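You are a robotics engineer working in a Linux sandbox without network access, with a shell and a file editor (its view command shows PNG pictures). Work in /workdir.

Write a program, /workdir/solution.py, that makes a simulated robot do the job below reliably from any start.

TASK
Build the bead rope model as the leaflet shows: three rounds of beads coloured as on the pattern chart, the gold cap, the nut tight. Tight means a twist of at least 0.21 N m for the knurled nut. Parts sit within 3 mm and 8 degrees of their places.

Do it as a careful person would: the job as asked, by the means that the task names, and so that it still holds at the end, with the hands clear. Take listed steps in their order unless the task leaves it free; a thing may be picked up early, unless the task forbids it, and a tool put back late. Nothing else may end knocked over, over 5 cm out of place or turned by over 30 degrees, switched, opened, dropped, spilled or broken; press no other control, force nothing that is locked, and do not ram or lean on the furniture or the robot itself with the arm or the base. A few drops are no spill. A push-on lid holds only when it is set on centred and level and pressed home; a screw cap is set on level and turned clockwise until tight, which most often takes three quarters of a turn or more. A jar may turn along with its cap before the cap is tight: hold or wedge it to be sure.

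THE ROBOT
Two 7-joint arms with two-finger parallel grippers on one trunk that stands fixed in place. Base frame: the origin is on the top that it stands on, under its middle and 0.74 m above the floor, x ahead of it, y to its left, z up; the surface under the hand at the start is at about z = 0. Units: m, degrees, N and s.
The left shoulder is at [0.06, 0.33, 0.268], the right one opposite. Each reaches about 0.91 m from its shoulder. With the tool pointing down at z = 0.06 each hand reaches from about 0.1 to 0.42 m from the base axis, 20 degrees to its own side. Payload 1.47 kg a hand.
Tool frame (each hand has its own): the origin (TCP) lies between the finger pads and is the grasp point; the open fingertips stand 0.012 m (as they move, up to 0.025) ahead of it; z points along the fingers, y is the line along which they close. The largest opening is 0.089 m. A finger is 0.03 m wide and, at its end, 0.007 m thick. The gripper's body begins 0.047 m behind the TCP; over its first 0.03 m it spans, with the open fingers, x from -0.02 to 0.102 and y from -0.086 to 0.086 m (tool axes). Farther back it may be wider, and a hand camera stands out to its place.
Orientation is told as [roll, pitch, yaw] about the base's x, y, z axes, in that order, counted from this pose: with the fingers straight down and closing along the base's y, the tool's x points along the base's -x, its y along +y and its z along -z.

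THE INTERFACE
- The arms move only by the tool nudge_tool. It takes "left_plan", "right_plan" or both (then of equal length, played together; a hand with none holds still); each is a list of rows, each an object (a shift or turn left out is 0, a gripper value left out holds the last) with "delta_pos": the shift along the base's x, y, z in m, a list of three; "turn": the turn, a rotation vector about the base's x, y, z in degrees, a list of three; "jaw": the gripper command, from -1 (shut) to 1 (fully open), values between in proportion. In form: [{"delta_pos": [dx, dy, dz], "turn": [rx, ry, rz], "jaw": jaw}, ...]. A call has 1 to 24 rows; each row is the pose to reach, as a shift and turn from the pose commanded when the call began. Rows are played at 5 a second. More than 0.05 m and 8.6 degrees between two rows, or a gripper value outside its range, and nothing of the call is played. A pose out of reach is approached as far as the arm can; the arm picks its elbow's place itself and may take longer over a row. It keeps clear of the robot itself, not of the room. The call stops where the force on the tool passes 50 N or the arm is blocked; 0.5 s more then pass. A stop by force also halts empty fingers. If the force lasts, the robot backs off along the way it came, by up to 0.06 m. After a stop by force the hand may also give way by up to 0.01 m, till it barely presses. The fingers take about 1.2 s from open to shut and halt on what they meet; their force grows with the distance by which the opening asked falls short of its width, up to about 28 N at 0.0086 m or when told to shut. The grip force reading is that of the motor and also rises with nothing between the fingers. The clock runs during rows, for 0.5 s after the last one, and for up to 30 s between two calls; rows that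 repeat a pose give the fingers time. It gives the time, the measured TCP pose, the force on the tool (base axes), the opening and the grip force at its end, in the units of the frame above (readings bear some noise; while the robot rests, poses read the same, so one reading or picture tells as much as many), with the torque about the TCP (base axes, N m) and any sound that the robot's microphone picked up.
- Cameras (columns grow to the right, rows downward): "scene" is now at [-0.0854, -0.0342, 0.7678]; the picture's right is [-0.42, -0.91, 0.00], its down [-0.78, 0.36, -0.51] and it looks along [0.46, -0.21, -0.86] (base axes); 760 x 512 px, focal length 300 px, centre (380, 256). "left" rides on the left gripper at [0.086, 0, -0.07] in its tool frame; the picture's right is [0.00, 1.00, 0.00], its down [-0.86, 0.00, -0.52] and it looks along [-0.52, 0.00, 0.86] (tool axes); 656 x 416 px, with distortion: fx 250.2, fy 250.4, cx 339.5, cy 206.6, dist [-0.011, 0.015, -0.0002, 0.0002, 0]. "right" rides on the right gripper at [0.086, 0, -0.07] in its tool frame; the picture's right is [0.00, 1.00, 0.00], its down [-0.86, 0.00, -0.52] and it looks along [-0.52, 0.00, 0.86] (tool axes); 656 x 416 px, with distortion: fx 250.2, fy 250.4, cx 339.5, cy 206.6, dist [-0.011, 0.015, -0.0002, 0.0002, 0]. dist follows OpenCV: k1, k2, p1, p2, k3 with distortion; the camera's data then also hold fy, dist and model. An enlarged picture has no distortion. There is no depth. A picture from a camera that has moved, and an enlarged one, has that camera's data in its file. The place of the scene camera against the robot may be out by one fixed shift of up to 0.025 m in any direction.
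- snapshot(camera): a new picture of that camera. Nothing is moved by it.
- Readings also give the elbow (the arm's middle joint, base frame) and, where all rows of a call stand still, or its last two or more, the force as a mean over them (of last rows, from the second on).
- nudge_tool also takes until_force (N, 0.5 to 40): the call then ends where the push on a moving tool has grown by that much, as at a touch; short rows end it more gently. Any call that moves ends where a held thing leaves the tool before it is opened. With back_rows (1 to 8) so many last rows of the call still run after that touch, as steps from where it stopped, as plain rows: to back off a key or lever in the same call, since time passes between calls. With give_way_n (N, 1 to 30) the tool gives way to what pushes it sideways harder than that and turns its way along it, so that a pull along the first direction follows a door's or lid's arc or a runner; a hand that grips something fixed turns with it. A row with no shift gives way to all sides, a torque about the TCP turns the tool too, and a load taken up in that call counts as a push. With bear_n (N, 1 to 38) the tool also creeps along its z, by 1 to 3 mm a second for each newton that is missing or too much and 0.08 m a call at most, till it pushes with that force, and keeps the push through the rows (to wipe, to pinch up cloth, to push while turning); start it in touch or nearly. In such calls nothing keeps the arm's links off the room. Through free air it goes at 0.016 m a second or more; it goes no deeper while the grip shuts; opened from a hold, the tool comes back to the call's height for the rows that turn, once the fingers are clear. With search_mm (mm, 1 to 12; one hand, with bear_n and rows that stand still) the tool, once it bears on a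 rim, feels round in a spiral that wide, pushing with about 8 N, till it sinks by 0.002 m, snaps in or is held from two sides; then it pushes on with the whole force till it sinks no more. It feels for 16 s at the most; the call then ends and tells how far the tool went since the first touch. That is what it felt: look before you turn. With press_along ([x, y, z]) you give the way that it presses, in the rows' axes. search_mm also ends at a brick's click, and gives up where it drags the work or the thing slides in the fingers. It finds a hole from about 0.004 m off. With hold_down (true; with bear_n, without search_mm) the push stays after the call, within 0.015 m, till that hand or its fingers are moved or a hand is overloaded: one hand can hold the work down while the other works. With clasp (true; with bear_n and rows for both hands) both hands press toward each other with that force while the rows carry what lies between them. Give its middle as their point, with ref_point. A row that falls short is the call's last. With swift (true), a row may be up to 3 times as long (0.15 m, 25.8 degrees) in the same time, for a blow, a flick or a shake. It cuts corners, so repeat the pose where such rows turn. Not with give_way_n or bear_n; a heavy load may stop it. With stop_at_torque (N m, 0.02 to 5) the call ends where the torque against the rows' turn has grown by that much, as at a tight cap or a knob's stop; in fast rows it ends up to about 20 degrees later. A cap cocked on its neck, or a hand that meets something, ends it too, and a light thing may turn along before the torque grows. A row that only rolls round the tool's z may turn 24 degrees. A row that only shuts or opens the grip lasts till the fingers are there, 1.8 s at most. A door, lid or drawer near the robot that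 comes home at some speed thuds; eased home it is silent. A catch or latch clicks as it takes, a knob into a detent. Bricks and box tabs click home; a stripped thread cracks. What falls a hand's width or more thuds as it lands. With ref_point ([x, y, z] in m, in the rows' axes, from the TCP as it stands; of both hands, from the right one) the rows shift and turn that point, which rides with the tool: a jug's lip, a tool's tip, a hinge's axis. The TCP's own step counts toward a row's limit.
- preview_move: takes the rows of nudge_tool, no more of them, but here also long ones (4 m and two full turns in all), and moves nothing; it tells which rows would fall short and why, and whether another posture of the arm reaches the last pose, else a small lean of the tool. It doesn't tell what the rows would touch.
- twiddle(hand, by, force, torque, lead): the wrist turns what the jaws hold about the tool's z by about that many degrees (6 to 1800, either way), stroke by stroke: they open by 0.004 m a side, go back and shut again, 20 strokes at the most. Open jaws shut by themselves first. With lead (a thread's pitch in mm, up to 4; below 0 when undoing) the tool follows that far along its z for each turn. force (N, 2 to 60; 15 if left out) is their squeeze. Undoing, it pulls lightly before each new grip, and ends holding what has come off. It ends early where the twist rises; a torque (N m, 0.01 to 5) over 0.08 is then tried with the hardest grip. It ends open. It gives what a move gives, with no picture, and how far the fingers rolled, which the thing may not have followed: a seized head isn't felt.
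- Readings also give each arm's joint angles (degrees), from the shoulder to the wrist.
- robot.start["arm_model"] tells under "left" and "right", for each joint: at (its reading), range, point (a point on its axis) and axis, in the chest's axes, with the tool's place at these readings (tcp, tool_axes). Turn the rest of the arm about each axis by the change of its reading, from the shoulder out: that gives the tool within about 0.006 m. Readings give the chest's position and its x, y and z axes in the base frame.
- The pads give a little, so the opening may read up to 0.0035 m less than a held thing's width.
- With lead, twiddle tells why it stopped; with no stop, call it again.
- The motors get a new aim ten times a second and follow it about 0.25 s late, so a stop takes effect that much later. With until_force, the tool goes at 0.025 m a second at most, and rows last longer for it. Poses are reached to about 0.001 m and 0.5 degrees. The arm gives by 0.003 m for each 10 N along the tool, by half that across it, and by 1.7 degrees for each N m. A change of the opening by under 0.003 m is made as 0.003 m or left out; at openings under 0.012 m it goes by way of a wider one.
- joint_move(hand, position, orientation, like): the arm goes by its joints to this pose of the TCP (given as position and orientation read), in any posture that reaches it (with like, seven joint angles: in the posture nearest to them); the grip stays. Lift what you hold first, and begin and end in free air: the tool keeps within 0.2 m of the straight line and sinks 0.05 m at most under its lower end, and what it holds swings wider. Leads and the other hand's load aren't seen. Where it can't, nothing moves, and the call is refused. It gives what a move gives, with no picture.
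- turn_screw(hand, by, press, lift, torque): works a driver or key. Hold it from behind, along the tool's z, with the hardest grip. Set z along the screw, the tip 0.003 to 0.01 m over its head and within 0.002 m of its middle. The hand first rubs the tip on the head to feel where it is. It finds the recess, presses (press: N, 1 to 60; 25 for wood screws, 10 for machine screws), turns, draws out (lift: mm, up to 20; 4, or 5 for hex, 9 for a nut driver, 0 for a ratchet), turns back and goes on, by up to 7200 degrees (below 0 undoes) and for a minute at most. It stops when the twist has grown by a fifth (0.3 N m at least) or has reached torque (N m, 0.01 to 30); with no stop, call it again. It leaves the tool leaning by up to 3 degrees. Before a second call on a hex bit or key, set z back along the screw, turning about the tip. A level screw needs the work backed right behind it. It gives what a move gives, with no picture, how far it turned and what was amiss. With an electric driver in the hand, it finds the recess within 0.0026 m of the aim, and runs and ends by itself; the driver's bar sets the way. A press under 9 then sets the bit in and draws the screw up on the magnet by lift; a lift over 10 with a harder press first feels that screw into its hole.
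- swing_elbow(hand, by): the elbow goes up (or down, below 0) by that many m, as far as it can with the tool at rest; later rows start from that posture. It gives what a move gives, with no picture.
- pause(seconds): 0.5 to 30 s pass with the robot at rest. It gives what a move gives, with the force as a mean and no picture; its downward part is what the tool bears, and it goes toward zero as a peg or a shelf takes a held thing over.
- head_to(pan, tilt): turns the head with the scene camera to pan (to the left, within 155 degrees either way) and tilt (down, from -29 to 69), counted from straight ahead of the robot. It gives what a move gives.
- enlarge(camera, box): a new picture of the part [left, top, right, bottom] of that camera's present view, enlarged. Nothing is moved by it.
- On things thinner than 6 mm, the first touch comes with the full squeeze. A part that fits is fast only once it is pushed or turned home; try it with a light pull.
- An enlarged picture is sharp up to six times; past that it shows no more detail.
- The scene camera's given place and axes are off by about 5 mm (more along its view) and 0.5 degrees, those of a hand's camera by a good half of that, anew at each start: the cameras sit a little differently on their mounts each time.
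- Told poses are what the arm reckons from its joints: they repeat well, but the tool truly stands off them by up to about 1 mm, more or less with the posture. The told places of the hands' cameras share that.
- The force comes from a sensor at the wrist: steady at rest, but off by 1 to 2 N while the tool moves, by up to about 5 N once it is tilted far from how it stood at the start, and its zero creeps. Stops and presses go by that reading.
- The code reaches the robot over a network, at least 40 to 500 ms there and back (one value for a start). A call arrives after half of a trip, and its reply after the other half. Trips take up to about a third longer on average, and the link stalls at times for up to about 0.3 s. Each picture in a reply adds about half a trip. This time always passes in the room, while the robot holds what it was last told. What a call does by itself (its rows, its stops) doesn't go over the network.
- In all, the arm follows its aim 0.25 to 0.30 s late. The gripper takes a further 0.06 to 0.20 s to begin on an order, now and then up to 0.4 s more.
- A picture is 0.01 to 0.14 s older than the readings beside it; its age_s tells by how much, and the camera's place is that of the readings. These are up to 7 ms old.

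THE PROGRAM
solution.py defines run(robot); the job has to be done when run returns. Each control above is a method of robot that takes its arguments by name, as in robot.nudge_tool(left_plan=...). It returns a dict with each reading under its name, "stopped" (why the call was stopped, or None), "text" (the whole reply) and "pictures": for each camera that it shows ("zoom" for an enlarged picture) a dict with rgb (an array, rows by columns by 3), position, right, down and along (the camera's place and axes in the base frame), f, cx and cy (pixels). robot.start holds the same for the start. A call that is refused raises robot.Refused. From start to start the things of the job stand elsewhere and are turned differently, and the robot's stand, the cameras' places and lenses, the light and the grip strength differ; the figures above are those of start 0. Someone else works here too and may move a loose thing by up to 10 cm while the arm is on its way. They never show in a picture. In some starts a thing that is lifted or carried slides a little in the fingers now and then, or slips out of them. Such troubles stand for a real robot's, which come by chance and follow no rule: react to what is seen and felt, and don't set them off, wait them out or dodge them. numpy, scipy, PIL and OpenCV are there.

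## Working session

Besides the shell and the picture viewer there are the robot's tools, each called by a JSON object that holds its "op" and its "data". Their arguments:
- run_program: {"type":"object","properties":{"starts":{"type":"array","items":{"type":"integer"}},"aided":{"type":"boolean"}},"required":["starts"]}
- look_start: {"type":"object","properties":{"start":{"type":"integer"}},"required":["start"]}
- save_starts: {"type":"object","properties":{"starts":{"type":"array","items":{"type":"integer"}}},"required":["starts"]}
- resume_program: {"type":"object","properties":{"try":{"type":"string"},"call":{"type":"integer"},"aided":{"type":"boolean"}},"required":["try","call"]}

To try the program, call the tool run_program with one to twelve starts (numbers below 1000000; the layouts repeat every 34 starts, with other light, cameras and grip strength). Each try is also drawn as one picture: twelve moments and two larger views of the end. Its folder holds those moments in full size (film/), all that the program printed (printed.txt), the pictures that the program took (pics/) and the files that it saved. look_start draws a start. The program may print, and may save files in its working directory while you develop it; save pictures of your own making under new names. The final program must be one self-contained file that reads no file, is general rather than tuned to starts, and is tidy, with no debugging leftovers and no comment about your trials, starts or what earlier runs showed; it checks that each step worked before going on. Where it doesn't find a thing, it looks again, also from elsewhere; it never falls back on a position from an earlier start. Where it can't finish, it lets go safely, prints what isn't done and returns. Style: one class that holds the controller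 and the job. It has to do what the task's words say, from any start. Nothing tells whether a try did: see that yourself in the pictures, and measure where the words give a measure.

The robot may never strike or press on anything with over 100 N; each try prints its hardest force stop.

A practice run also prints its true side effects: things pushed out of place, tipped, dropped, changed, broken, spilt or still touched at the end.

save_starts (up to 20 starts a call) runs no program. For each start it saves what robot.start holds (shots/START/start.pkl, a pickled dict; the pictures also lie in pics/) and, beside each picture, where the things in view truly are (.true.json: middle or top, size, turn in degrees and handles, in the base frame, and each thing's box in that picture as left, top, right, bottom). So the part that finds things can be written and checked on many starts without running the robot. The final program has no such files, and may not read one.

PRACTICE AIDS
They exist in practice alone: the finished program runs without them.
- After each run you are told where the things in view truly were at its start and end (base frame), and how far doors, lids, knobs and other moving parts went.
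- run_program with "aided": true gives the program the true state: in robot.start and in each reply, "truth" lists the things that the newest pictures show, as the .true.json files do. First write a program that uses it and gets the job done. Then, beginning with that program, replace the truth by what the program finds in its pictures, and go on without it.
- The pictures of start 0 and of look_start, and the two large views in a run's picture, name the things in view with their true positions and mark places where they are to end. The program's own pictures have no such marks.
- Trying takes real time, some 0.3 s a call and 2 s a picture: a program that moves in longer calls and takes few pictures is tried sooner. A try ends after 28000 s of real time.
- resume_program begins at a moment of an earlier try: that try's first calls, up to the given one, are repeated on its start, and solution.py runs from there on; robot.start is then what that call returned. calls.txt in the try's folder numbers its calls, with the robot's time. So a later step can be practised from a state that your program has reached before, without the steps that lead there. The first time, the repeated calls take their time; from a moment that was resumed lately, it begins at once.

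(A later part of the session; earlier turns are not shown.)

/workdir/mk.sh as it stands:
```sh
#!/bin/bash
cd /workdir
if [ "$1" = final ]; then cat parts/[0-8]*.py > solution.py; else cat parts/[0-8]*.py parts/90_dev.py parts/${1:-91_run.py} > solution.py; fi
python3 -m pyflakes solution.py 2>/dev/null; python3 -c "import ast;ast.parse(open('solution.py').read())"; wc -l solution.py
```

{"op": "run_program", "data": {"starts": [54,55,56,57,58,59,60,61,62,63,115,117], "aided": true}}

```text
start 54: the program ran to its end; ended at 1327 s after 891 calls; force stops 0; side effects: none; picture: runs/038_start54/film.png
truly, at the start (base frame, m): pin stand middle [0.474, -0.219, 0.068], turned -45.0 degrees; pink model bead middle [0.552, -0.323, 0.011], turned -95.0 degrees; yellow model bead middle [0.62, -0.247, 0.011], turned 77.0 degrees; teal model bead middle [0.358, -0.442, 0.011], turned 97.0 degrees; pink model bead middle [0.176, 0.055, 0.011], turned -103.0 degrees; yellow model bead middle [0.4, -0.008, 0.011], turned 106.0 degrees; teal model bead middle [0.565, -0.146, 0.011], turned 127.0 degrees; teal model bead middle [0.475, -0.069, 0.011], turned -142.0 degrees; pink model bead middle [0.697, -0.534, 0.011], turned -158.0 degrees; yellow model bead middle [0.305, 0.068, 0.011], turned -149.0 degrees; teal model bead middle [0.196, -0.286, 0.011], turned -120.0 degrees; pink model bead middle [0.185, -0.098, 0.011], turned -24.0 degrees; yellow model bead middle [0.314, -0.149, 0.011], turned -39.0 degrees; yellow model bead middle [0.634, -0.582, 0.011], turned -57.0 degrees; teal model bead middle [0.371, -0.361, 0.011], turned -22.0 degrees; pink model bead middle [0.584, -0.451, 0.011], turned -143.0 degrees
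truly, at the end (base frame, m): pin stand middle [0.474, -0.219, 0.068], turned -45.0 degrees; pink model bead middle [0.496, -0.242, 0.037], turned -79.0 degrees; yellow model bead middle [0.442, -0.227, 0.037], turned 81.0 degrees; teal model bead middle [0.496, -0.242, 0.059], turned 153.0 degrees; pink model bead middle [0.465, -0.252, 0.081], turned -162.0 degrees; yellow model bead middle [0.465, -0.25, 0.059], turned 97.0 degrees; teal model bead middle [0.45, -0.195, 0.059], turned -9.0 degrees; teal model bead middle [0.465, -0.251, 0.037], turned -122.0 degrees; pink model bead middle [0.483, -0.188, 0.081], turned -120.0 degrees; yellow model bead middle [0.497, -0.242, 0.081], turned -170.0 degrees; teal model bead middle [0.442, -0.227, 0.081], turned -124.0 degrees; pink model bead middle [0.505, -0.211, 0.059], turned -53.0 degrees; yellow model bead middle [0.482, -0.188, 0.059], turned -41.0 degrees; yellow model bead middle [0.45, -0.196, 0.081], turned -19.0 degrees; teal model bead middle [0.482, -0.188, 0.037], turned 9.0 degrees; pink model bead middle [0.443, -0.228, 0.059], turned -168.0 degrees
The bead rope model is built and its nut is tight: it bore 0.53 N m.
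1327.4 END 919 s real, calls 891 [3, 3, 3, 3, 3, 3] True True True [17.0, 21.0, 28.0, 39.0, 53.0]

start 55: the program ran to its end; ended at 1462 s after 869 calls; force stops 0; side effects: none; picture: runs/038_start55/film.png
truly, at the start (base frame, m): pin stand middle [0.376, -0.174, 0.068], turned -45.0 degrees; pink model bead middle [0.421, -0.328, 0.011], turned -131.0 degrees; yellow model bead middle [0.224, -0.354, 0.011], turned 7.0 degrees; teal model bead middle [0.592, -0.296, 0.011], turned -138.0 degrees; pink model bead middle [0.149, 0.083, 0.011], turned -49.0 degrees; yellow model bead middle [0.036, 0.123, 0.011], turned -11.0 degrees; teal model bead middle [0.621, -0.385, 0.011], turned 88.0 degrees; teal model bead middle [0.442, -0.041, 0.011], turned 74.0 degrees; pink model bead middle [0.292, -0.318, 0.011], turned -161.0 degrees; yellow model bead middle [0.164, -0.255, 0.011], turned -104.0 degrees; teal model bead middle [0.29, 0.104, 0.011], turned -127.0 degrees; pink model bead middle [0.121, -0.126, 0.011], turned -90.0 degrees; yellow model bead middle [0.491, -0.313, 0.011], turned 52.0 degrees; yellow model bead middle [0.528, -0.482, 0.011], turned 84.0 degrees; teal model bead middle [0.589, -0.151, 0.011], turned 111.0 degrees; pink model bead middle [0.508, -0.131, 0.011], turned -100.0 degrees
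truly, at the end (base frame, m): pin stand middle [0.376, -0.174, 0.068], turned -45.0 degrees; pink model bead middle [0.345, -0.183, 0.059], turned -110.0 degrees; yellow model bead middle [0.399, -0.197, 0.081], turned 65.0 degrees; teal model bead middle [0.399, -0.196, 0.059], turned -99.0 degrees; teal model bead middle [0.344, -0.183, 0.081], turned 111.0 degrees; teal model bead middle [0.368, -0.205, 0.037], turned 54.0 degrees; pink model bead middle [0.407, -0.165, 0.059], turned -120.0 degrees; yellow model bead middle [0.352, -0.151, 0.081], turned -124.0 degrees; teal model bead middle [0.353, -0.151, 0.059], turned -153.0 degrees; pink model bead middle [0.383, -0.142, 0.081], turned -111.0 degrees; yellow model bead middle [0.344, -0.182, 0.037], turned 66.0 degrees; yellow model bead middle [0.383, -0.141, 0.059], turned 142.0 degrees; teal model bead middle [0.384, -0.141, 0.037], turned 143.0 degrees; pink model bead middle [0.399, -0.196, 0.037], turned -59.0 degrees; yellow model bead middle [0.408, -0.165, 0.037], turned -96.0 degrees; teal model bead middle [0.408, -0.164, 0.081], turned -180.0 degrees
Trying again: a part slipped out of the fingers
The bead rope model is built and its nut is tight: it bore 0.46 N m.
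1462.0 END 972 s real, calls 869 [3, 3, 3, 3, 3, 3] True True True [12.0, 23.0, 36.0, 46.0, 26.0]

start 56: the program ran to its end; ended at 1318 s after 805 calls; force stops 0; side effects: none; picture: runs/038_start56/film.png
truly, at the start (base frame, m): pin stand middle [0.497, -0.242, 0.068], turned -58.0 degrees; pink model bead middle [0.565, -0.624, 0.011], turned -7.0 degrees; yellow model bead middle [0.696, -0.482, 0.011], turned -88.0 degrees; teal model bead middle [0.688, -0.251, 0.011], turned -63.0 degrees; pink model bead middle [0.276, -0.181, 0.011], turned -162.0 degrees; yellow model bead middle [0.172, -0.064, 0.011], turned 26.0 degrees; teal model bead middle [0.469, -0.466, 0.011], turned -142.0 degrees; teal model bead middle [0.623, -0.545, 0.011], turned -98.0 degrees; pink model bead middle [0.403, -0.578, 0.011], turned 108.0 degrees; yellow model bead middle [0.45, -0.11, 0.011], turned 89.0 degrees; teal model bead middle [0.152, -0.211, 0.011], turned 164.0 degrees; pink model bead middle [0.223, -0.243, 0.011], turned 133.0 degrees; yellow model bead middle [0.538, -0.11, 0.011], turned 38.0 degrees; yellow model bead middle [0.734, -0.389, 0.011], turned 120.0 degrees; teal model bead middle [0.344, -0.284, 0.011], turned -44.0 degrees; pink model bead middle [0.635, -0.358, 0.011], turned -176.0 degrees
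truly, at the end (base frame, m): pin stand middle [0.497, -0.243, 0.068], turned -58.0 degrees; pink model bead middle [0.512, -0.214, 0.081], turned 49.0 degrees; yellow model bead middle [0.514, -0.27, 0.081], turned -49.0 degrees; pink model bead middle [0.465, -0.243, 0.059], turned 175.0 degrees; yellow model bead middle [0.479, -0.215, 0.081], turned -38.0 degrees; teal model bead middle [0.514, -0.271, 0.059], turned -99.0 degrees; teal model bead middle [0.464, -0.244, 0.081], turned -75.0 degrees; pink model bead middle [0.53, -0.242, 0.059], turned 164.0 degrees; yellow model bead middle [0.529, -0.242, 0.037], turned 64.0 degrees; teal model bead middle [0.53, -0.241, 0.081], turned 123.0 degrees; yellow model bead middle [0.465, -0.243, 0.037], turned 28.0 degrees; yellow model bead middle [0.481, -0.271, 0.059], turned 141.0 degrees; teal model bead middle [0.513, -0.213, 0.037], turned -32.0 degrees; pink model bead middle [0.48, -0.214, 0.037], turned -155.0 degrees; yellow model bead middle [0.512, -0.212, 0.059], turned 4.0 degrees; teal model bead middle [0.479, -0.215, 0.059], turned -4.0 degrees
The bead rope model is built and its nut is tight: it bore 0.38 N m.
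1318.3 END 860 s real, calls 805 [3, 3, 3, 3, 3, 3] True True True [14.0, 29.0, 38.0, 34.0]

start 57: the program ran to its end; ended at 1258 s after 786 calls; force stops 0; side effects: none; picture: runs/038_start57/film.png
truly, at the start (base frame, m): pin stand middle [0.468, -0.25, 0.068], turned -41.0 degrees; pink model bead middle [0.71, -0.443, 0.011], turned -107.0 degrees; yellow model bead middle [0.535, -0.544, 0.011], turned 37.0 degrees; teal model bead middle [0.48, -0.401, 0.011], turned 133.0 degrees; pink model bead middle [0.238, -0.165, 0.011], turned 37.0 degrees; yellow model bead middle [0.173, 0.075, 0.011], turned -159.0 degrees; teal model bead middle [0.429, -0.444, 0.011], turned -49.0 degrees; teal model bead middle [0.665, -0.366, 0.011], turned 58.0 degrees; pink model bead middle [0.511, -0.598, 0.011], turned 67.0 degrees; yellow model bead middle [0.601, -0.206, 0.011], turned -89.0 degrees; teal model bead middle [0.418, -0.368, 0.011], turned -160.0 degrees; pink model bead middle [0.37, 0.043, 0.011], turned -163.0 degrees; yellow model bead middle [0.57, -0.312, 0.011], turned -54.0 degrees; yellow model bead middle [0.303, -0.419, 0.011], turned -110.0 degrees; teal model bead middle [0.641, -0.296, 0.011], turned 147.0 degrees; pink model bead middle [0.347, -0.218, 0.011], turned 168.0 degrees
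truly, at the end (base frame, m): pin stand middle [0.468, -0.25, 0.068], turned -41.0 degrees; pink model bead middle [0.499, -0.239, 0.059], turned -68.0 degrees; yellow model bead middle [0.462, -0.282, 0.059], turned 94.0 degrees; teal model bead middle [0.462, -0.282, 0.037], turned 174.0 degrees; pink model bead middle [0.443, -0.229, 0.037], turned 42.0 degrees; teal model bead middle [0.437, -0.262, 0.081], turned -14.0 degrees; teal model bead middle [0.498, -0.24, 0.081], turned 87.0 degrees; pink model bead middle [0.474, -0.219, 0.081], turned 126.0 degrees; yellow model bead middle [0.499, -0.239, 0.037], turned -74.0 degrees; teal model bead middle [0.475, -0.218, 0.037], turned -123.0 degrees; pink model bead middle [0.436, -0.261, 0.059], turned 154.0 degrees; yellow model bead middle [0.438, -0.261, 0.037], turned -63.0 degrees; yellow model bead middle [0.474, -0.218, 0.059], turned -66.0 degrees; teal model bead middle [0.492, -0.272, 0.059], turned 165.0 degrees; pink model bead middle [0.493, -0.272, 0.037], turned 171.0 degrees; yellow model bead middle [0.443, -0.229, 0.081], turned -106.0 degrees
The bead rope model is built and its nut is tight: it bore 0.43 N m.
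1258.3 END 896 s real, calls 786 [3, 3, 3, 3, 3, 3] True True True [16.0, 23.0, 23.0, 43.0, 14.0, 20.0, 31.0, 29.0]

start 58: the program ran to its end; ended at 1095 s after 822 calls; force stops 0; side effects: none; picture: runs/038_start58/film.png
truly, at the start (base frame, m): pin stand middle [0.396, -0.265, 0.068], turned -39.0 degrees; pink model bead middle [0.557, -0.444, 0.011], turned -1.0 degrees; yellow model bead middle [0.459, -0.551, 0.011], turned 99.0 degrees; teal model bead middle [0.646, -0.437, 0.011], turned -108.0 degrees; pink model bead middle [0.227, -0.106, 0.011], turned 118.0 degrees; yellow model bead middle [0.161, -0.06, 0.011], turned 175.0 degrees; teal model bead middle [0.542, -0.645, 0.011], turned -171.0 degrees; teal model bead middle [0.34, -0.092, 0.011], turned -41.0 degrees; pink model bead middle [0.497, -0.375, 0.011], turned -86.0 degrees; teal model bead middle [0.397, -0.482, 0.011], turned -29.0 degrees; pink model bead middle [0.214, -0.21, 0.011], turned 43.0 degrees; yellow model bead middle [0.308, -0.152, 0.011], turned 89.0 degrees; yellow model bead middle [0.287, -0.394, 0.011], turned 63.0 degrees; teal model bead middle [0.565, -0.323, 0.011], turned 180.0 degrees; pink model bead middle [0.473, -0.484, 0.011], turned -146.0 degrees; yellow model bead middle [0.281, 0.086, 0.011], turned 69.0 degrees
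truly, at the end (base frame, m): pin stand middle [0.396, -0.265, 0.068], turned -40.0 degrees; pink model bead middle [0.427, -0.253, 0.059], turned 43.0 degrees; yellow model bead middle [0.402, -0.232, 0.059], turned 148.0 degrees; teal model bead middle [0.371, -0.244, 0.059], turned -72.0 degrees; pink model bead middle [0.365, -0.277, 0.059], turned 53.0 degrees; yellow model bead middle [0.391, -0.298, 0.059], turned 145.0 degrees; teal model bead middle [0.365, -0.277, 0.081], turned -127.0 degrees; teal model bead middle [0.391, -0.296, 0.037], turned -48.0 degrees; pink model bead middle [0.421, -0.285, 0.037], turned -60.0 degrees; yellow model bead middle [0.37, -0.245, 0.081], turned 161.0 degrees; teal model bead middle [0.422, -0.286, 0.059], turned 43.0 degrees; pink model bead middle [0.401, -0.233, 0.081], turned -69.0 degrees; yellow model bead middle [0.366, -0.276, 0.037], turned 44.0 degrees; yellow model bead middle [0.426, -0.254, 0.037], turned 107.0 degrees; teal model bead middle [0.402, -0.232, 0.037], turned -156.0 degrees; pink model bead middle [0.37, -0.244, 0.037], turned -105.0 degrees
The bead rope model is built and its nut is tight: it bore 0.38 N m.
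1094.8 END 759 s real, calls 822 [3, 3, 3, 3, 3, 3] True True True [14.0, 27.0, 10.0, 38.0, 16.0, 28.0]

start 59: the program ran to its end; ended at 1229 s after 824 calls; force stops 0; side effects: none; picture: runs/038_start59/film.png
truly, at the start (base frame, m): pin stand middle [0.509, -0.205, 0.068], turned 128.0 degrees; pink model bead middle [0.323, -0.393, 0.011], turned 21.0 degrees; yellow model bead middle [0.557, -0.499, 0.011], turned -31.0 degrees; teal model bead middle [0.714, -0.443, 0.011], turned 22.0 degrees; pink model bead middle [0.225, -0.331, 0.011], turned 9.0 degrees; yellow model bead middle [0.113, 0.083, 0.011], turned 139.0 degrees; teal model bead middle [0.616, -0.534, 0.011], turned -37.0 degrees; teal model bead middle [0.242, -0.182, 0.011], turned 99.0 degrees; pink model bead middle [0.309, -0.203, 0.011], turned 11.0 degrees; yellow model bead middle [0.114, -0.044, 0.011], turned 1.0 degrees; teal model bead middle [0.418, -0.036, 0.011], turned -52.0 degrees; pink model bead middle [0.116, -0.218, 0.011], turned -75.0 degrees; yellow model bead middle [0.761, -0.479, 0.011], turned -165.0 degrees; yellow model bead middle [0.537, -0.358, 0.011], turned -26.0 degrees; teal model bead middle [0.628, -0.397, 0.011], turned -115.0 degrees; pink model bead middle [0.71, -0.58, 0.011], turned -41.0 degrees
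truly, at the end (base frame, m): pin stand middle [0.509, -0.205, 0.068], turned 128.0 degrees; pink model bead middle [0.476, -0.21, 0.059], turned 66.0 degrees; yellow model bead middle [0.541, -0.201, 0.037], turned 25.0 degrees; teal model bead middle [0.476, -0.209, 0.081], turned 60.0 degrees; pink model bead middle [0.52, -0.174, 0.081], turned 44.0 degrees; yellow model bead middle [0.497, -0.235, 0.059], turned 7.0 degrees; teal model bead middle [0.541, -0.2, 0.081], turned -2.0 degrees; teal model bead middle [0.489, -0.18, 0.059], turned 92.0 degrees; pink model bead middle [0.489, -0.179, 0.037], turned 15.0 degrees; teal model bead middle [0.496, -0.236, 0.037], turned -59.0 degrees; yellow model bead middle [0.488, -0.178, 0.081], turned 144.0 degrees; yellow model bead middle [0.477, -0.21, 0.037], turned 4.0 degrees; teal model bead middle [0.529, -0.23, 0.059], turned -75.0 degrees; pink model bead middle [0.541, -0.2, 0.059], turned -54.0 degrees; yellow model bead middle [0.522, -0.174, 0.059], turned 51.0 degrees; teal model bead middle [0.521, -0.175, 0.037], turned -100.0 degrees
The bead rope model is built and its nut is tight: it bore 0.44 N m.
1228.7 END 845 s real, calls 824 [3, 3, 3, 3, 3, 3] True True True [15.0, 18.0, 29.0, 44.0, 10.0, 21.0, 24.0, 35.0]

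start 60: the program ran to its end; ended at 1622 s after 946 calls; force stops 0; side effects: none; picture: runs/038_start60/film.png
truly, at the start (base frame, m): pin stand middle [0.445, -0.137, 0.068], turned 153.0 degrees; pink model bead middle [0.443, -0.343, 0.011], turned -123.0 degrees; yellow model bead middle [0.382, -0.279, 0.011], turned -44.0 degrees; teal model bead middle [0.602, -0.365, 0.011], turned 23.0 degrees; pink model bead middle [0.105, 0.143, 0.011], turned -24.0 degrees; yellow model bead middle [0.185, -0.127, 0.011], turned 119.0 degrees; teal model bead middle [0.554, -0.205, 0.011], turned -76.0 degrees; teal model bead middle [0.474, -0.39, 0.011], turned 112.0 degrees; pink model bead middle [0.579, -0.308, 0.011], turned -4.0 degrees; yellow model bead middle [0.168, -0.031, 0.011], turned -155.0 degrees; teal model bead middle [0.34, -0.014, 0.011], turned -100.0 degrees; pink model bead middle [0.128, 0.016, 0.011], turned -177.0 degrees; yellow model bead middle [0.339, -0.232, 0.011], turned 5.0 degrees; yellow model bead middle [0.426, -0.462, 0.011], turned 147.0 degrees; teal model bead middle [0.307, -0.346, 0.011], turned -13.0 degrees; pink model bead middle [0.391, -0.521, 0.011], turned -108.0 degrees
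truly, at the end (base frame, m): pin stand middle [0.504, -0.124, 0.068], turned 156.0 degrees; pink model bead middle [0.5, -0.091, 0.037], turned -107.0 degrees; yellow model bead middle [0.473, -0.111, 0.037], turned -10.0 degrees; teal model bead middle [0.5, -0.092, 0.059], turned 76.0 degrees; pink model bead middle [0.531, -0.105, 0.081], turned -38.0 degrees; yellow model bead middle [0.531, -0.104, 0.059], turned 104.0 degrees; teal model bead middle [0.477, -0.145, 0.037], turned -161.0 degrees; teal model bead middle [0.474, -0.112, 0.081], turned 107.0 degrees; pink model bead middle [0.507, -0.157, 0.037], turned 24.0 degrees; yellow model bead middle [0.508, -0.157, 0.081], turned -106.0 degrees; teal model bead middle [0.53, -0.105, 0.037], turned -139.0 degrees; pink model bead middle [0.534, -0.138, 0.059], turned 140.0 degrees; yellow model bead middle [0.534, -0.137, 0.037], turned 22.0 degrees; yellow model bead middle [0.478, -0.144, 0.059], turned -180.0 degrees; teal model bead middle [0.534, -0.137, 0.081], turned -1.0 degrees; pink model bead middle [0.473, -0.112, 0.059], turned -45.0 degrees
Trying again: a part slipped out of the fingers
Trying again: a part slipped out of the fingers
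Trying again: a part slipped out of the fingers
The bead rope model is built and its nut is tight: it bore 0.38 N m.
1621.5 END 1001 s real, calls 946 [3, 3, 3, 3, 3, 3] True True True [13.0, 23.0, 38.0, 27.0, 32.0]

start 61: the program ran to its end; ended at 1112 s after 768 calls; force stops 0; side effects: none; picture: runs/038_start61/film.png
truly, at the start (base frame, m): pin stand middle [0.504, -0.269, 0.068], turned -129.0 degrees; pink model bead middle [0.455, -0.44, 0.011], turned 180.0 degrees; yellow model bead middle [0.359, -0.506, 0.011], turned -153.0 degrees; teal model bead middle [0.626, -0.357, 0.011], turned -14.0 degrees; pink model bead middle [0.23, 0.103, 0.011], turned 61.0 degrees; yellow model bead middle [0.215, -0.094, 0.011], turned 43.0 degrees; teal model bead middle [0.398, -0.418, 0.011], turned 58.0 degrees; teal model bead middle [0.51, -0.493, 0.011], turned -169.0 degrees; pink model bead middle [0.238, -0.331, 0.011], turned -21.0 degrees; yellow model bead middle [0.423, -0.357, 0.011], turned 165.0 degrees; teal model bead middle [0.277, 0.061, 0.011], turned 31.0 degrees; pink model bead middle [0.123, -0.12, 0.011], turned -157.0 degrees; yellow model bead middle [0.62, -0.2, 0.011], turned 174.0 degrees; yellow model bead middle [0.594, -0.421, 0.011], turned -93.0 degrees; teal model bead middle [0.358, -0.189, 0.011], turned 162.0 degrees; pink model bead middle [0.286, -0.16, 0.011], turned -36.0 degrees
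truly, at the end (base frame, m): pin stand middle [0.504, -0.269, 0.068], turned -129.0 degrees; pink model bead middle [0.514, -0.3, 0.037], turned -136.0 degrees; yellow model bead middle [0.524, -0.244, 0.059], turned -104.0 degrees; teal model bead middle [0.524, -0.244, 0.037], turned 14.0 degrees; pink model bead middle [0.523, -0.244, 0.081], turned 72.0 degrees; yellow model bead middle [0.515, -0.3, 0.081], turned 2.0 degrees; teal model bead middle [0.492, -0.238, 0.059], turned 89.0 degrees; teal model bead middle [0.47, -0.264, 0.081], turned -137.0 degrees; pink model bead middle [0.482, -0.295, 0.081], turned -150.0 degrees; yellow model bead middle [0.536, -0.274, 0.037], turned -123.0 degrees; teal model bead middle [0.536, -0.274, 0.081], turned -27.0 degrees; pink model bead middle [0.471, -0.264, 0.059], turned 126.0 degrees; yellow model bead middle [0.482, -0.295, 0.059], turned 162.0 degrees; yellow model bead middle [0.47, -0.264, 0.037], turned -87.0 degrees; teal model bead middle [0.482, -0.295, 0.037], turned 162.0 degrees; pink model bead middle [0.491, -0.239, 0.037], turned -47.0 degrees
The bead rope model is built and its nut is tight: it bore 0.47 N m.
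1111.6 END 825 s real, calls 768 [3, 3, 3, 3, 3, 3] True True True [13.0, 21.0, 37.0, 47.0, 35.0]

start 62: the program ran to its end; ended at 1170 s after 852 calls; force stops 0; side effects: none; picture: runs/038_start62/film.png
truly, at the start (base frame, m): pin stand middle [0.403, -0.148, 0.068], turned -45.0 degrees; pink model bead middle [0.295, -0.109, 0.011], turned 52.0 degrees; yellow model bead middle [0.491, -0.273, 0.011], turned -75.0 degrees; teal model bead middle [0.529, -0.374, 0.011], turned 110.0 degrees; pink model bead middle [0.159, -0.207, 0.011], turned 52.0 degrees; yellow model bead middle [0.324, -0.236, 0.011], turned -98.0 degrees; teal model bead middle [0.544, -0.185, 0.011], turned -86.0 degrees; teal model bead middle [0.39, -0.538, 0.011], turned -114.0 degrees; pink model bead middle [0.333, -0.338, 0.011], turned -168.0 degrees; yellow model bead middle [0.377, 0.003, 0.011], turned 175.0 degrees; pink model bead middle [0.197, 0.159, 0.011], turned -36.0 degrees; yellow model bead middle [0.591, -0.257, 0.011], turned -35.0 degrees; yellow model bead middle [0.538, -0.49, 0.011], turned -165.0 degrees; teal model bead middle [0.295, 0.098, 0.011], turned 45.0 degrees; pink model bead middle [0.448, -0.436, 0.011], turned 83.0 degrees; yellow model bead middle [0.221, -0.233, 0.011], turned 151.0 degrees
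truly, at the end (base frame, m): pin stand middle [0.403, -0.148, 0.068], turned -45.0 degrees; pink model bead middle [0.38, -0.125, 0.037], turned 52.0 degrees; yellow model bead middle [0.434, -0.14, 0.037], turned -55.0 degrees; teal model bead middle [0.395, -0.179, 0.037], turned 156.0 degrees; pink model bead middle [0.395, -0.18, 0.081], turned 21.0 degrees; yellow model bead middle [0.371, -0.158, 0.037], turned -86.0 degrees; teal model bead middle [0.412, -0.116, 0.037], turned -58.0 degrees; teal model bead middle [0.371, -0.156, 0.081], turned -66.0 degrees; pink model bead middle [0.427, -0.171, 0.037], turned -112.0 degrees; yellow model bead middle [0.412, -0.117, 0.059], turned 164.0 degrees; teal model bead middle [0.435, -0.139, 0.081], turned 37.0 degrees; pink model bead middle [0.434, -0.14, 0.059], turned -57.0 degrees; yellow model bead middle [0.395, -0.18, 0.059], turned 7.0 degrees; yellow model bead middle [0.426, -0.171, 0.081], turned -77.0 degrees; teal model bead middle [0.426, -0.171, 0.059], turned 31.0 degrees; pink model bead middle [0.37, -0.156, 0.059], turned 120.0 degrees
Trying again: a part slipped out of the fingers
The bead rope model is built and its nut is tight: it bore 0.51 N m.
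1169.7 END 851 s real, calls 852 [3, 3, 3, 3, 3, 3] True True True [14.0, 25.0, 36.0, 51.0, 30.0]

start 63: the program ran to its end; ended at 1192 s after 782 calls; force stops 0; side effects: none; picture: runs/038_start63/film.png
truly, at the start (base frame, m): pin stand middle [0.518, -0.221, 0.068], turned 51.0 degrees; pink model bead middle [0.392, -0.341, 0.011], turned 33.0 degrees; yellow model bead middle [0.526, -0.405, 0.011], turned -27.0 degrees; teal model bead middle [0.48, -0.632, 0.011], turned -123.0 degrees; pink model bead middle [0.297, -0.257, 0.011], turned -161.0 degrees; yellow model bead middle [0.451, -0.121, 0.011], turned -91.0 degrees; teal model bead middle [0.523, -0.497, 0.011], turned -99.0 degrees; teal model bead middle [0.34, -0.378, 0.011], turned -140.0 degrees; pink model bead middle [0.605, -0.545, 0.011], turned 133.0 degrees; yellow model bead middle [0.221, -0.08, 0.011], turned -55.0 degrees; teal model bead middle [0.221, 0.124, 0.011], turned -146.0 degrees; pink model bead middle [0.29, -0.115, 0.011], turned -120.0 degrees; yellow model bead middle [0.6, -0.464, 0.011], turned 31.0 degrees; yellow model bead middle [0.619, -0.407, 0.011], turned 21.0 degrees; teal model bead middle [0.592, -0.331, 0.011], turned 131.0 degrees; pink model bead middle [0.378, -0.234, 0.011], turned -129.0 degrees
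truly, at the end (base frame, m): pin stand middle [0.518, -0.221, 0.068], turned 51.0 degrees; pink model bead middle [0.507, -0.19, 0.037], turned 65.0 degrees; yellow model bead middle [0.551, -0.227, 0.037], turned 12.0 degrees; teal model bead middle [0.506, -0.191, 0.059], turned -46.0 degrees; pink model bead middle [0.486, -0.217, 0.059], turned -154.0 degrees; yellow model bead middle [0.485, -0.216, 0.037], turned -83.0 degrees; teal model bead middle [0.529, -0.252, 0.059], turned -44.0 degrees; teal model bead middle [0.497, -0.247, 0.037], turned -121.0 degrees; pink model bead middle [0.539, -0.197, 0.081], turned 166.0 degrees; yellow model bead middle [0.53, -0.252, 0.081], turned -88.0 degrees; teal model bead middle [0.55, -0.227, 0.081], turned 161.0 degrees; pink model bead middle [0.551, -0.227, 0.059], turned -123.0 degrees; yellow model bead middle [0.497, -0.247, 0.059], turned 68.0 degrees; yellow model bead middle [0.539, -0.196, 0.059], turned 42.0 degrees; teal model bead middle [0.538, -0.196, 0.037], turned 128.0 degrees; pink model bead middle [0.529, -0.253, 0.037], turned -115.0 degrees
The bead rope model is built and its nut is tight: it bore 0.53 N m.
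1191.9 END 863 s real, calls 782 [3, 3, 3, 3, 3, 3] True True True [17.0, 23.0, 34.0, 31.0, 53.0]

start 115: the program ran to its end; ended at 1160 s after 838 calls; force stops 0; side effects: none; picture: runs/038_start115/film.png
truly, at the start (base frame, m): pin stand middle [0.358, -0.162, 0.068], turned 35.0 degrees; pink model bead middle [0.406, -0.327, 0.011], turned 111.0 degrees; yellow model bead middle [0.208, -0.268, 0.011], turned 36.0 degrees; teal model bead middle [0.508, -0.334, 0.011], turned 19.0 degrees; pink model bead middle [0.152, 0.009, 0.011], turned -56.0 degrees; yellow model bead middle [0.099, -0.156, 0.011], turned -45.0 degrees; teal model bead middle [0.618, -0.408, 0.011], turned -112.0 degrees; teal model bead middle [0.5, -0.405, 0.011], turned -53.0 degrees; pink model bead middle [0.561, -0.179, 0.011], turned -26.0 degrees; yellow model bead middle [0.384, -0.012, 0.011], turned 7.0 degrees; teal model bead middle [0.179, -0.166, 0.011], turned 124.0 degrees; pink model bead middle [0.422, -0.446, 0.011], turned -3.0 degrees; yellow model bead middle [0.487, -0.206, 0.011], turned 37.0 degrees; yellow model bead middle [0.561, -0.5, 0.011], turned -154.0 degrees; teal model bead middle [0.252, 0.132, 0.011], turned -126.0 degrees; pink model bead middle [0.123, -0.099, 0.011], turned -102.0 degrees
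truly, at the end (base frame, m): pin stand middle [0.358, -0.161, 0.068], turned 35.0 degrees; pink model bead middle [0.388, -0.174, 0.037], turned -174.0 degrees; yellow model bead middle [0.327, -0.149, 0.081], turned 52.0 degrees; teal model bead middle [0.355, -0.128, 0.037], turned 80.0 degrees; pink model bead middle [0.385, -0.142, 0.059], turned -75.0 degrees; yellow model bead middle [0.388, -0.175, 0.081], turned 36.0 degrees; teal model bead middle [0.327, -0.148, 0.059], turned -51.0 degrees; teal model bead middle [0.361, -0.193, 0.037], turned -20.0 degrees; pink model bead middle [0.36, -0.195, 0.081], turned -40.0 degrees; yellow model bead middle [0.384, -0.143, 0.037], turned 21.0 degrees; teal model bead middle [0.384, -0.142, 0.081], turned 107.0 degrees; pink model bead middle [0.328, -0.147, 0.037], turned 56.0 degrees; yellow model bead middle [0.331, -0.18, 0.037], turned 43.0 degrees; yellow model bead middle [0.36, -0.194, 0.059], turned -85.0 degrees; teal model bead middle [0.387, -0.175, 0.059], turned -141.0 degrees; pink model bead middle [0.33, -0.181, 0.059], turned -157.0 degrees
The bead rope model is built and its nut is tight: it bore 0.40 N m.
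1160.1 END 900 s real, calls 838 [3, 3, 3, 3, 3, 3] True True True [15.0, 26.0, 40.0, 39.0]

start 117: the program ran to its end; ended at 1030 s after 761 calls; force stops 0; side effects: none; picture: runs/038_start117/film.png
truly, at the start (base frame, m): pin stand middle [0.485, -0.145, 0.068], turned -44.0 degrees; pink model bead middle [0.595, -0.501, 0.011], turned 122.0 degrees; yellow model bead middle [0.516, -0.453, 0.011], turned 165.0 degrees; teal model bead middle [0.636, -0.229, 0.011], turned 40.0 degrees; pink model bead middle [0.267, -0.1, 0.011], turned 133.0 degrees; yellow model bead middle [0.291, -0.155, 0.011], turned 63.0 degrees; teal model bead middle [0.516, -0.532, 0.011], turned 113.0 degrees; teal model bead middle [0.357, -0.116, 0.011], turned -65.0 degrees; pink model bead middle [0.464, -0.497, 0.011], turned 22.0 degrees; yellow model bead middle [0.057, -0.118, 0.011], turned 145.0 degrees; teal model bead middle [0.216, -0.007, 0.011], turned 70.0 degrees; pink model bead middle [0.272, 0.061, 0.011], turned -28.0 degrees; yellow model bead middle [0.513, -0.348, 0.011], turned 53.0 degrees; yellow model bead middle [0.327, -0.44, 0.011], turned -165.0 degrees; teal model bead middle [0.44, -0.252, 0.011], turned 20.0 degrees; pink model bead middle [0.357, -0.257, 0.011], turned -38.0 degrees
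truly, at the end (base frame, m): pin stand middle [0.539, -0.182, 0.068], turned -44.0 degrees; pink model bead middle [0.508, -0.19, 0.059], turned 152.0 degrees; yellow model bead middle [0.57, -0.173, 0.037], turned -139.0 degrees; teal model bead middle [0.563, -0.205, 0.059], turned 60.0 degrees; pink model bead middle [0.516, -0.159, 0.037], turned 103.0 degrees; yellow model bead middle [0.546, -0.15, 0.059], turned 50.0 degrees; teal model bead middle [0.506, -0.191, 0.081], turned 155.0 degrees; teal model bead middle [0.531, -0.213, 0.037], turned -69.0 degrees; pink model bead middle [0.57, -0.172, 0.059], turned 82.0 degrees; yellow model bead middle [0.562, -0.204, 0.081], turned 89.0 degrees; teal model bead middle [0.571, -0.171, 0.081], turned 20.0 degrees; pink model bead middle [0.546, -0.15, 0.081], turned -51.0 degrees; yellow model bead middle [0.508, -0.19, 0.037], turned 59.0 degrees; teal model bead middle [0.547, -0.15, 0.037], turned 18.0 degrees; pink model bead middle [0.562, -0.204, 0.037], turned -7.0 degrees; yellow model bead middle [0.515, -0.158, 0.081], turned 136.0 degrees
The bead rope model is built and its nut is tight: it bore 0.54 N m.
1029.8 END 762 s real, calls 761 [3, 3, 3, 3, 3, 3] True True True [14.0, 24.0, 31.0, 43.0, 54.0]
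```

```bash
cd /workdir; ./mk.sh final; for d in runs/038_start* runs/033_start*; do echo "$(basename $d) plan_grip=$(grep -c plan_grip $d/log.txt) NONE=$(grep -c NONE $d/log.txt) put_down=$(grep -c put_down $d/log.txt) confirmF=$(grep -c 'confirm (False' $d/log.txt) seenF=$(grep -c 'seen_at (False' $d/log.txt) look=$(grep -c look_round $d/log.txt) meas=$(grep -c measure_stand $d/log.txt) reply=$(grep REPLY $d/log.txt | grep -vc twiddle) unwind=$(grep -c unwind $d/log.txt)"; done; grep -h REPLY runs/038_start*/log.txt runs/033_start*/log.txt | grep -v twiddle | cut -c8-110 | sed 's/[0-9.-]\+/#/g' | sort | uniq -c | sort -rn | head
```

```text
1635 solution.py
038_start115 plan_grip=25 NONE=0 put_down=1 confirmF=0 seenF=0 look=1 meas=1 reply=4 unwind=0
038_start117 plan_grip=20 NONE=0 put_down=0 confirmF=0 seenF=0 look=1 meas=0 reply=2 unwind=0
038_start54 plan_grip=24 NONE=0 put_down=2 confirmF=0 seenF=0 look=1 meas=3 reply=7 unwind=0
038_start55 plan_grip=23 NONE=0 put_down=2 confirmF=0 seenF=0 look=1 meas=1 reply=6 unwind=0
038_start56 plan_grip=22 NONE=0 put_down=2 confirmF=0 seenF=0 look=1 meas=0 reply=4 unwind=0
038_start57 plan_grip=23 NONE=0 put_down=1 confirmF=0 seenF=0 look=1 meas=0 reply=3 unwind=0
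038_start58 plan_grip=22 NONE=0 put_down=2 confirmF=0 seenF=0 look=1 meas=0 reply=4 unwind=0
038_start59 plan_grip=22 NONE=0 put_down=2 confirmF=0 seenF=0 look=1 meas=0 reply=4 unwind=0
038_start60 plan_grip=28 NONE=0 put_down=3 confirmF=0 seenF=0 look=1 meas=0 reply=8 unwind=0
038_start61 plan_grip=20 NONE=0 put_down=0 confirmF=0 seenF=0 look=1 meas=0 reply=2 unwind=0
038_start62 plan_grip=23 NONE=0 put_down=2 confirmF=0 seenF=0 look=1 meas=0 reply=5 unwind=0
038_start63 plan_grip=24 NONE=0 put_down=2 confirmF=0 seenF=0 look=1 meas=0 reply=4 unwind=0
033_start102 plan_grip=24 NONE=0 put_down=2 confirmF=0 seenF=0 look=1 meas=1 reply=5 unwind=0
033_start104 plan_grip=22 NONE=0 put_down=0 confirmF=0 seenF=0 look=1 meas=0 reply=2 unwind=0
033_start106 plan_grip=22 NONE=0 put_down=2 confirmF=0 seenF=1 look=1 meas=0 reply=4 unwind=0
033_start108 plan_grip=24 NONE=0 put_down=1 confirmF=0 seenF=0 look=1 meas=0 reply=5 unwind=0
033_start110 plan_grip=21 NONE=0 put_down=1 confirmF=0 seenF=0 look=1 meas=0 reply=3 unwind=0
033_start112 plan_grip=24 NONE=0 put_down=2 confirmF=0 seenF=0 look=2 meas=0 reply=7 unwind=0
033_start114 plan_grip=24 NONE=0 put_down=2 confirmF=0 seenF=0 look=1 meas=0 reply=5 unwind=0
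033_start116 plan_grip=21 NONE=0 put_down=1 confirmF=0 seenF=0 look=1 meas=0 reply=3 unwind=0
033_start118 plan_grip=20 NONE=0 put_down=0 confirmF=0 seenF=0 look=1 meas=1 reply=3 unwind=0
033_start120 plan_grip=22 NONE=0 put_down=2 confirmF=0 seenF=3 look=1 meas=1 reply=5 unwind=0
     54 REPLY nudge_tool stopped in row # (right hand): the force on the tool changed by as much as was asked;
     31 REPLY nudge_tool stopped in row # (right hand): the force on the tool changed by as much as was asked; 
      8 REPLY nudge_tool stopped in row # (right hand): the held thing left the tool; the commanded pose is now
      1 REPLY nudge_tool stopped in row # (right hand): the held thing left the tool; the commanded pose is no
      1 REPLY nudge_tool None None | right_position: [#, #, #] / right_wrist_force: [#, #, #
```

```bash
cd /workdir; grep "REPLY nudge_tool None None" runs/038_start*/log.txt runs/033_start*/log.txt | cut -c1-520; ./mk.sh final; python3 chk.py; cp solution.py final_039.py; md5sum solution.py
```

```text
runs/033_start112/log.txt: 855.4 REPLY nudge_tool None None | right_position: [0.3174, -0.4099, 0.19] / right_wrist_force: [-2.0, 0.2, 0.0] / right_gripper_width: 0.0232 / heard: thud
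1635 solution.py
unused def __init__
max len 130 []
[(1599, '                print(f"Trying again: {trouble}")'), (1627, '            print("Not done: " + ", ".join(missing))'), (1629, '            print(f"The bead rope model is built and its nut is tight: it bore {max(self.torques):.2f} N m.")')]
5b6c62a2ae22198dfb9960c84719d5c2  solution.py
```

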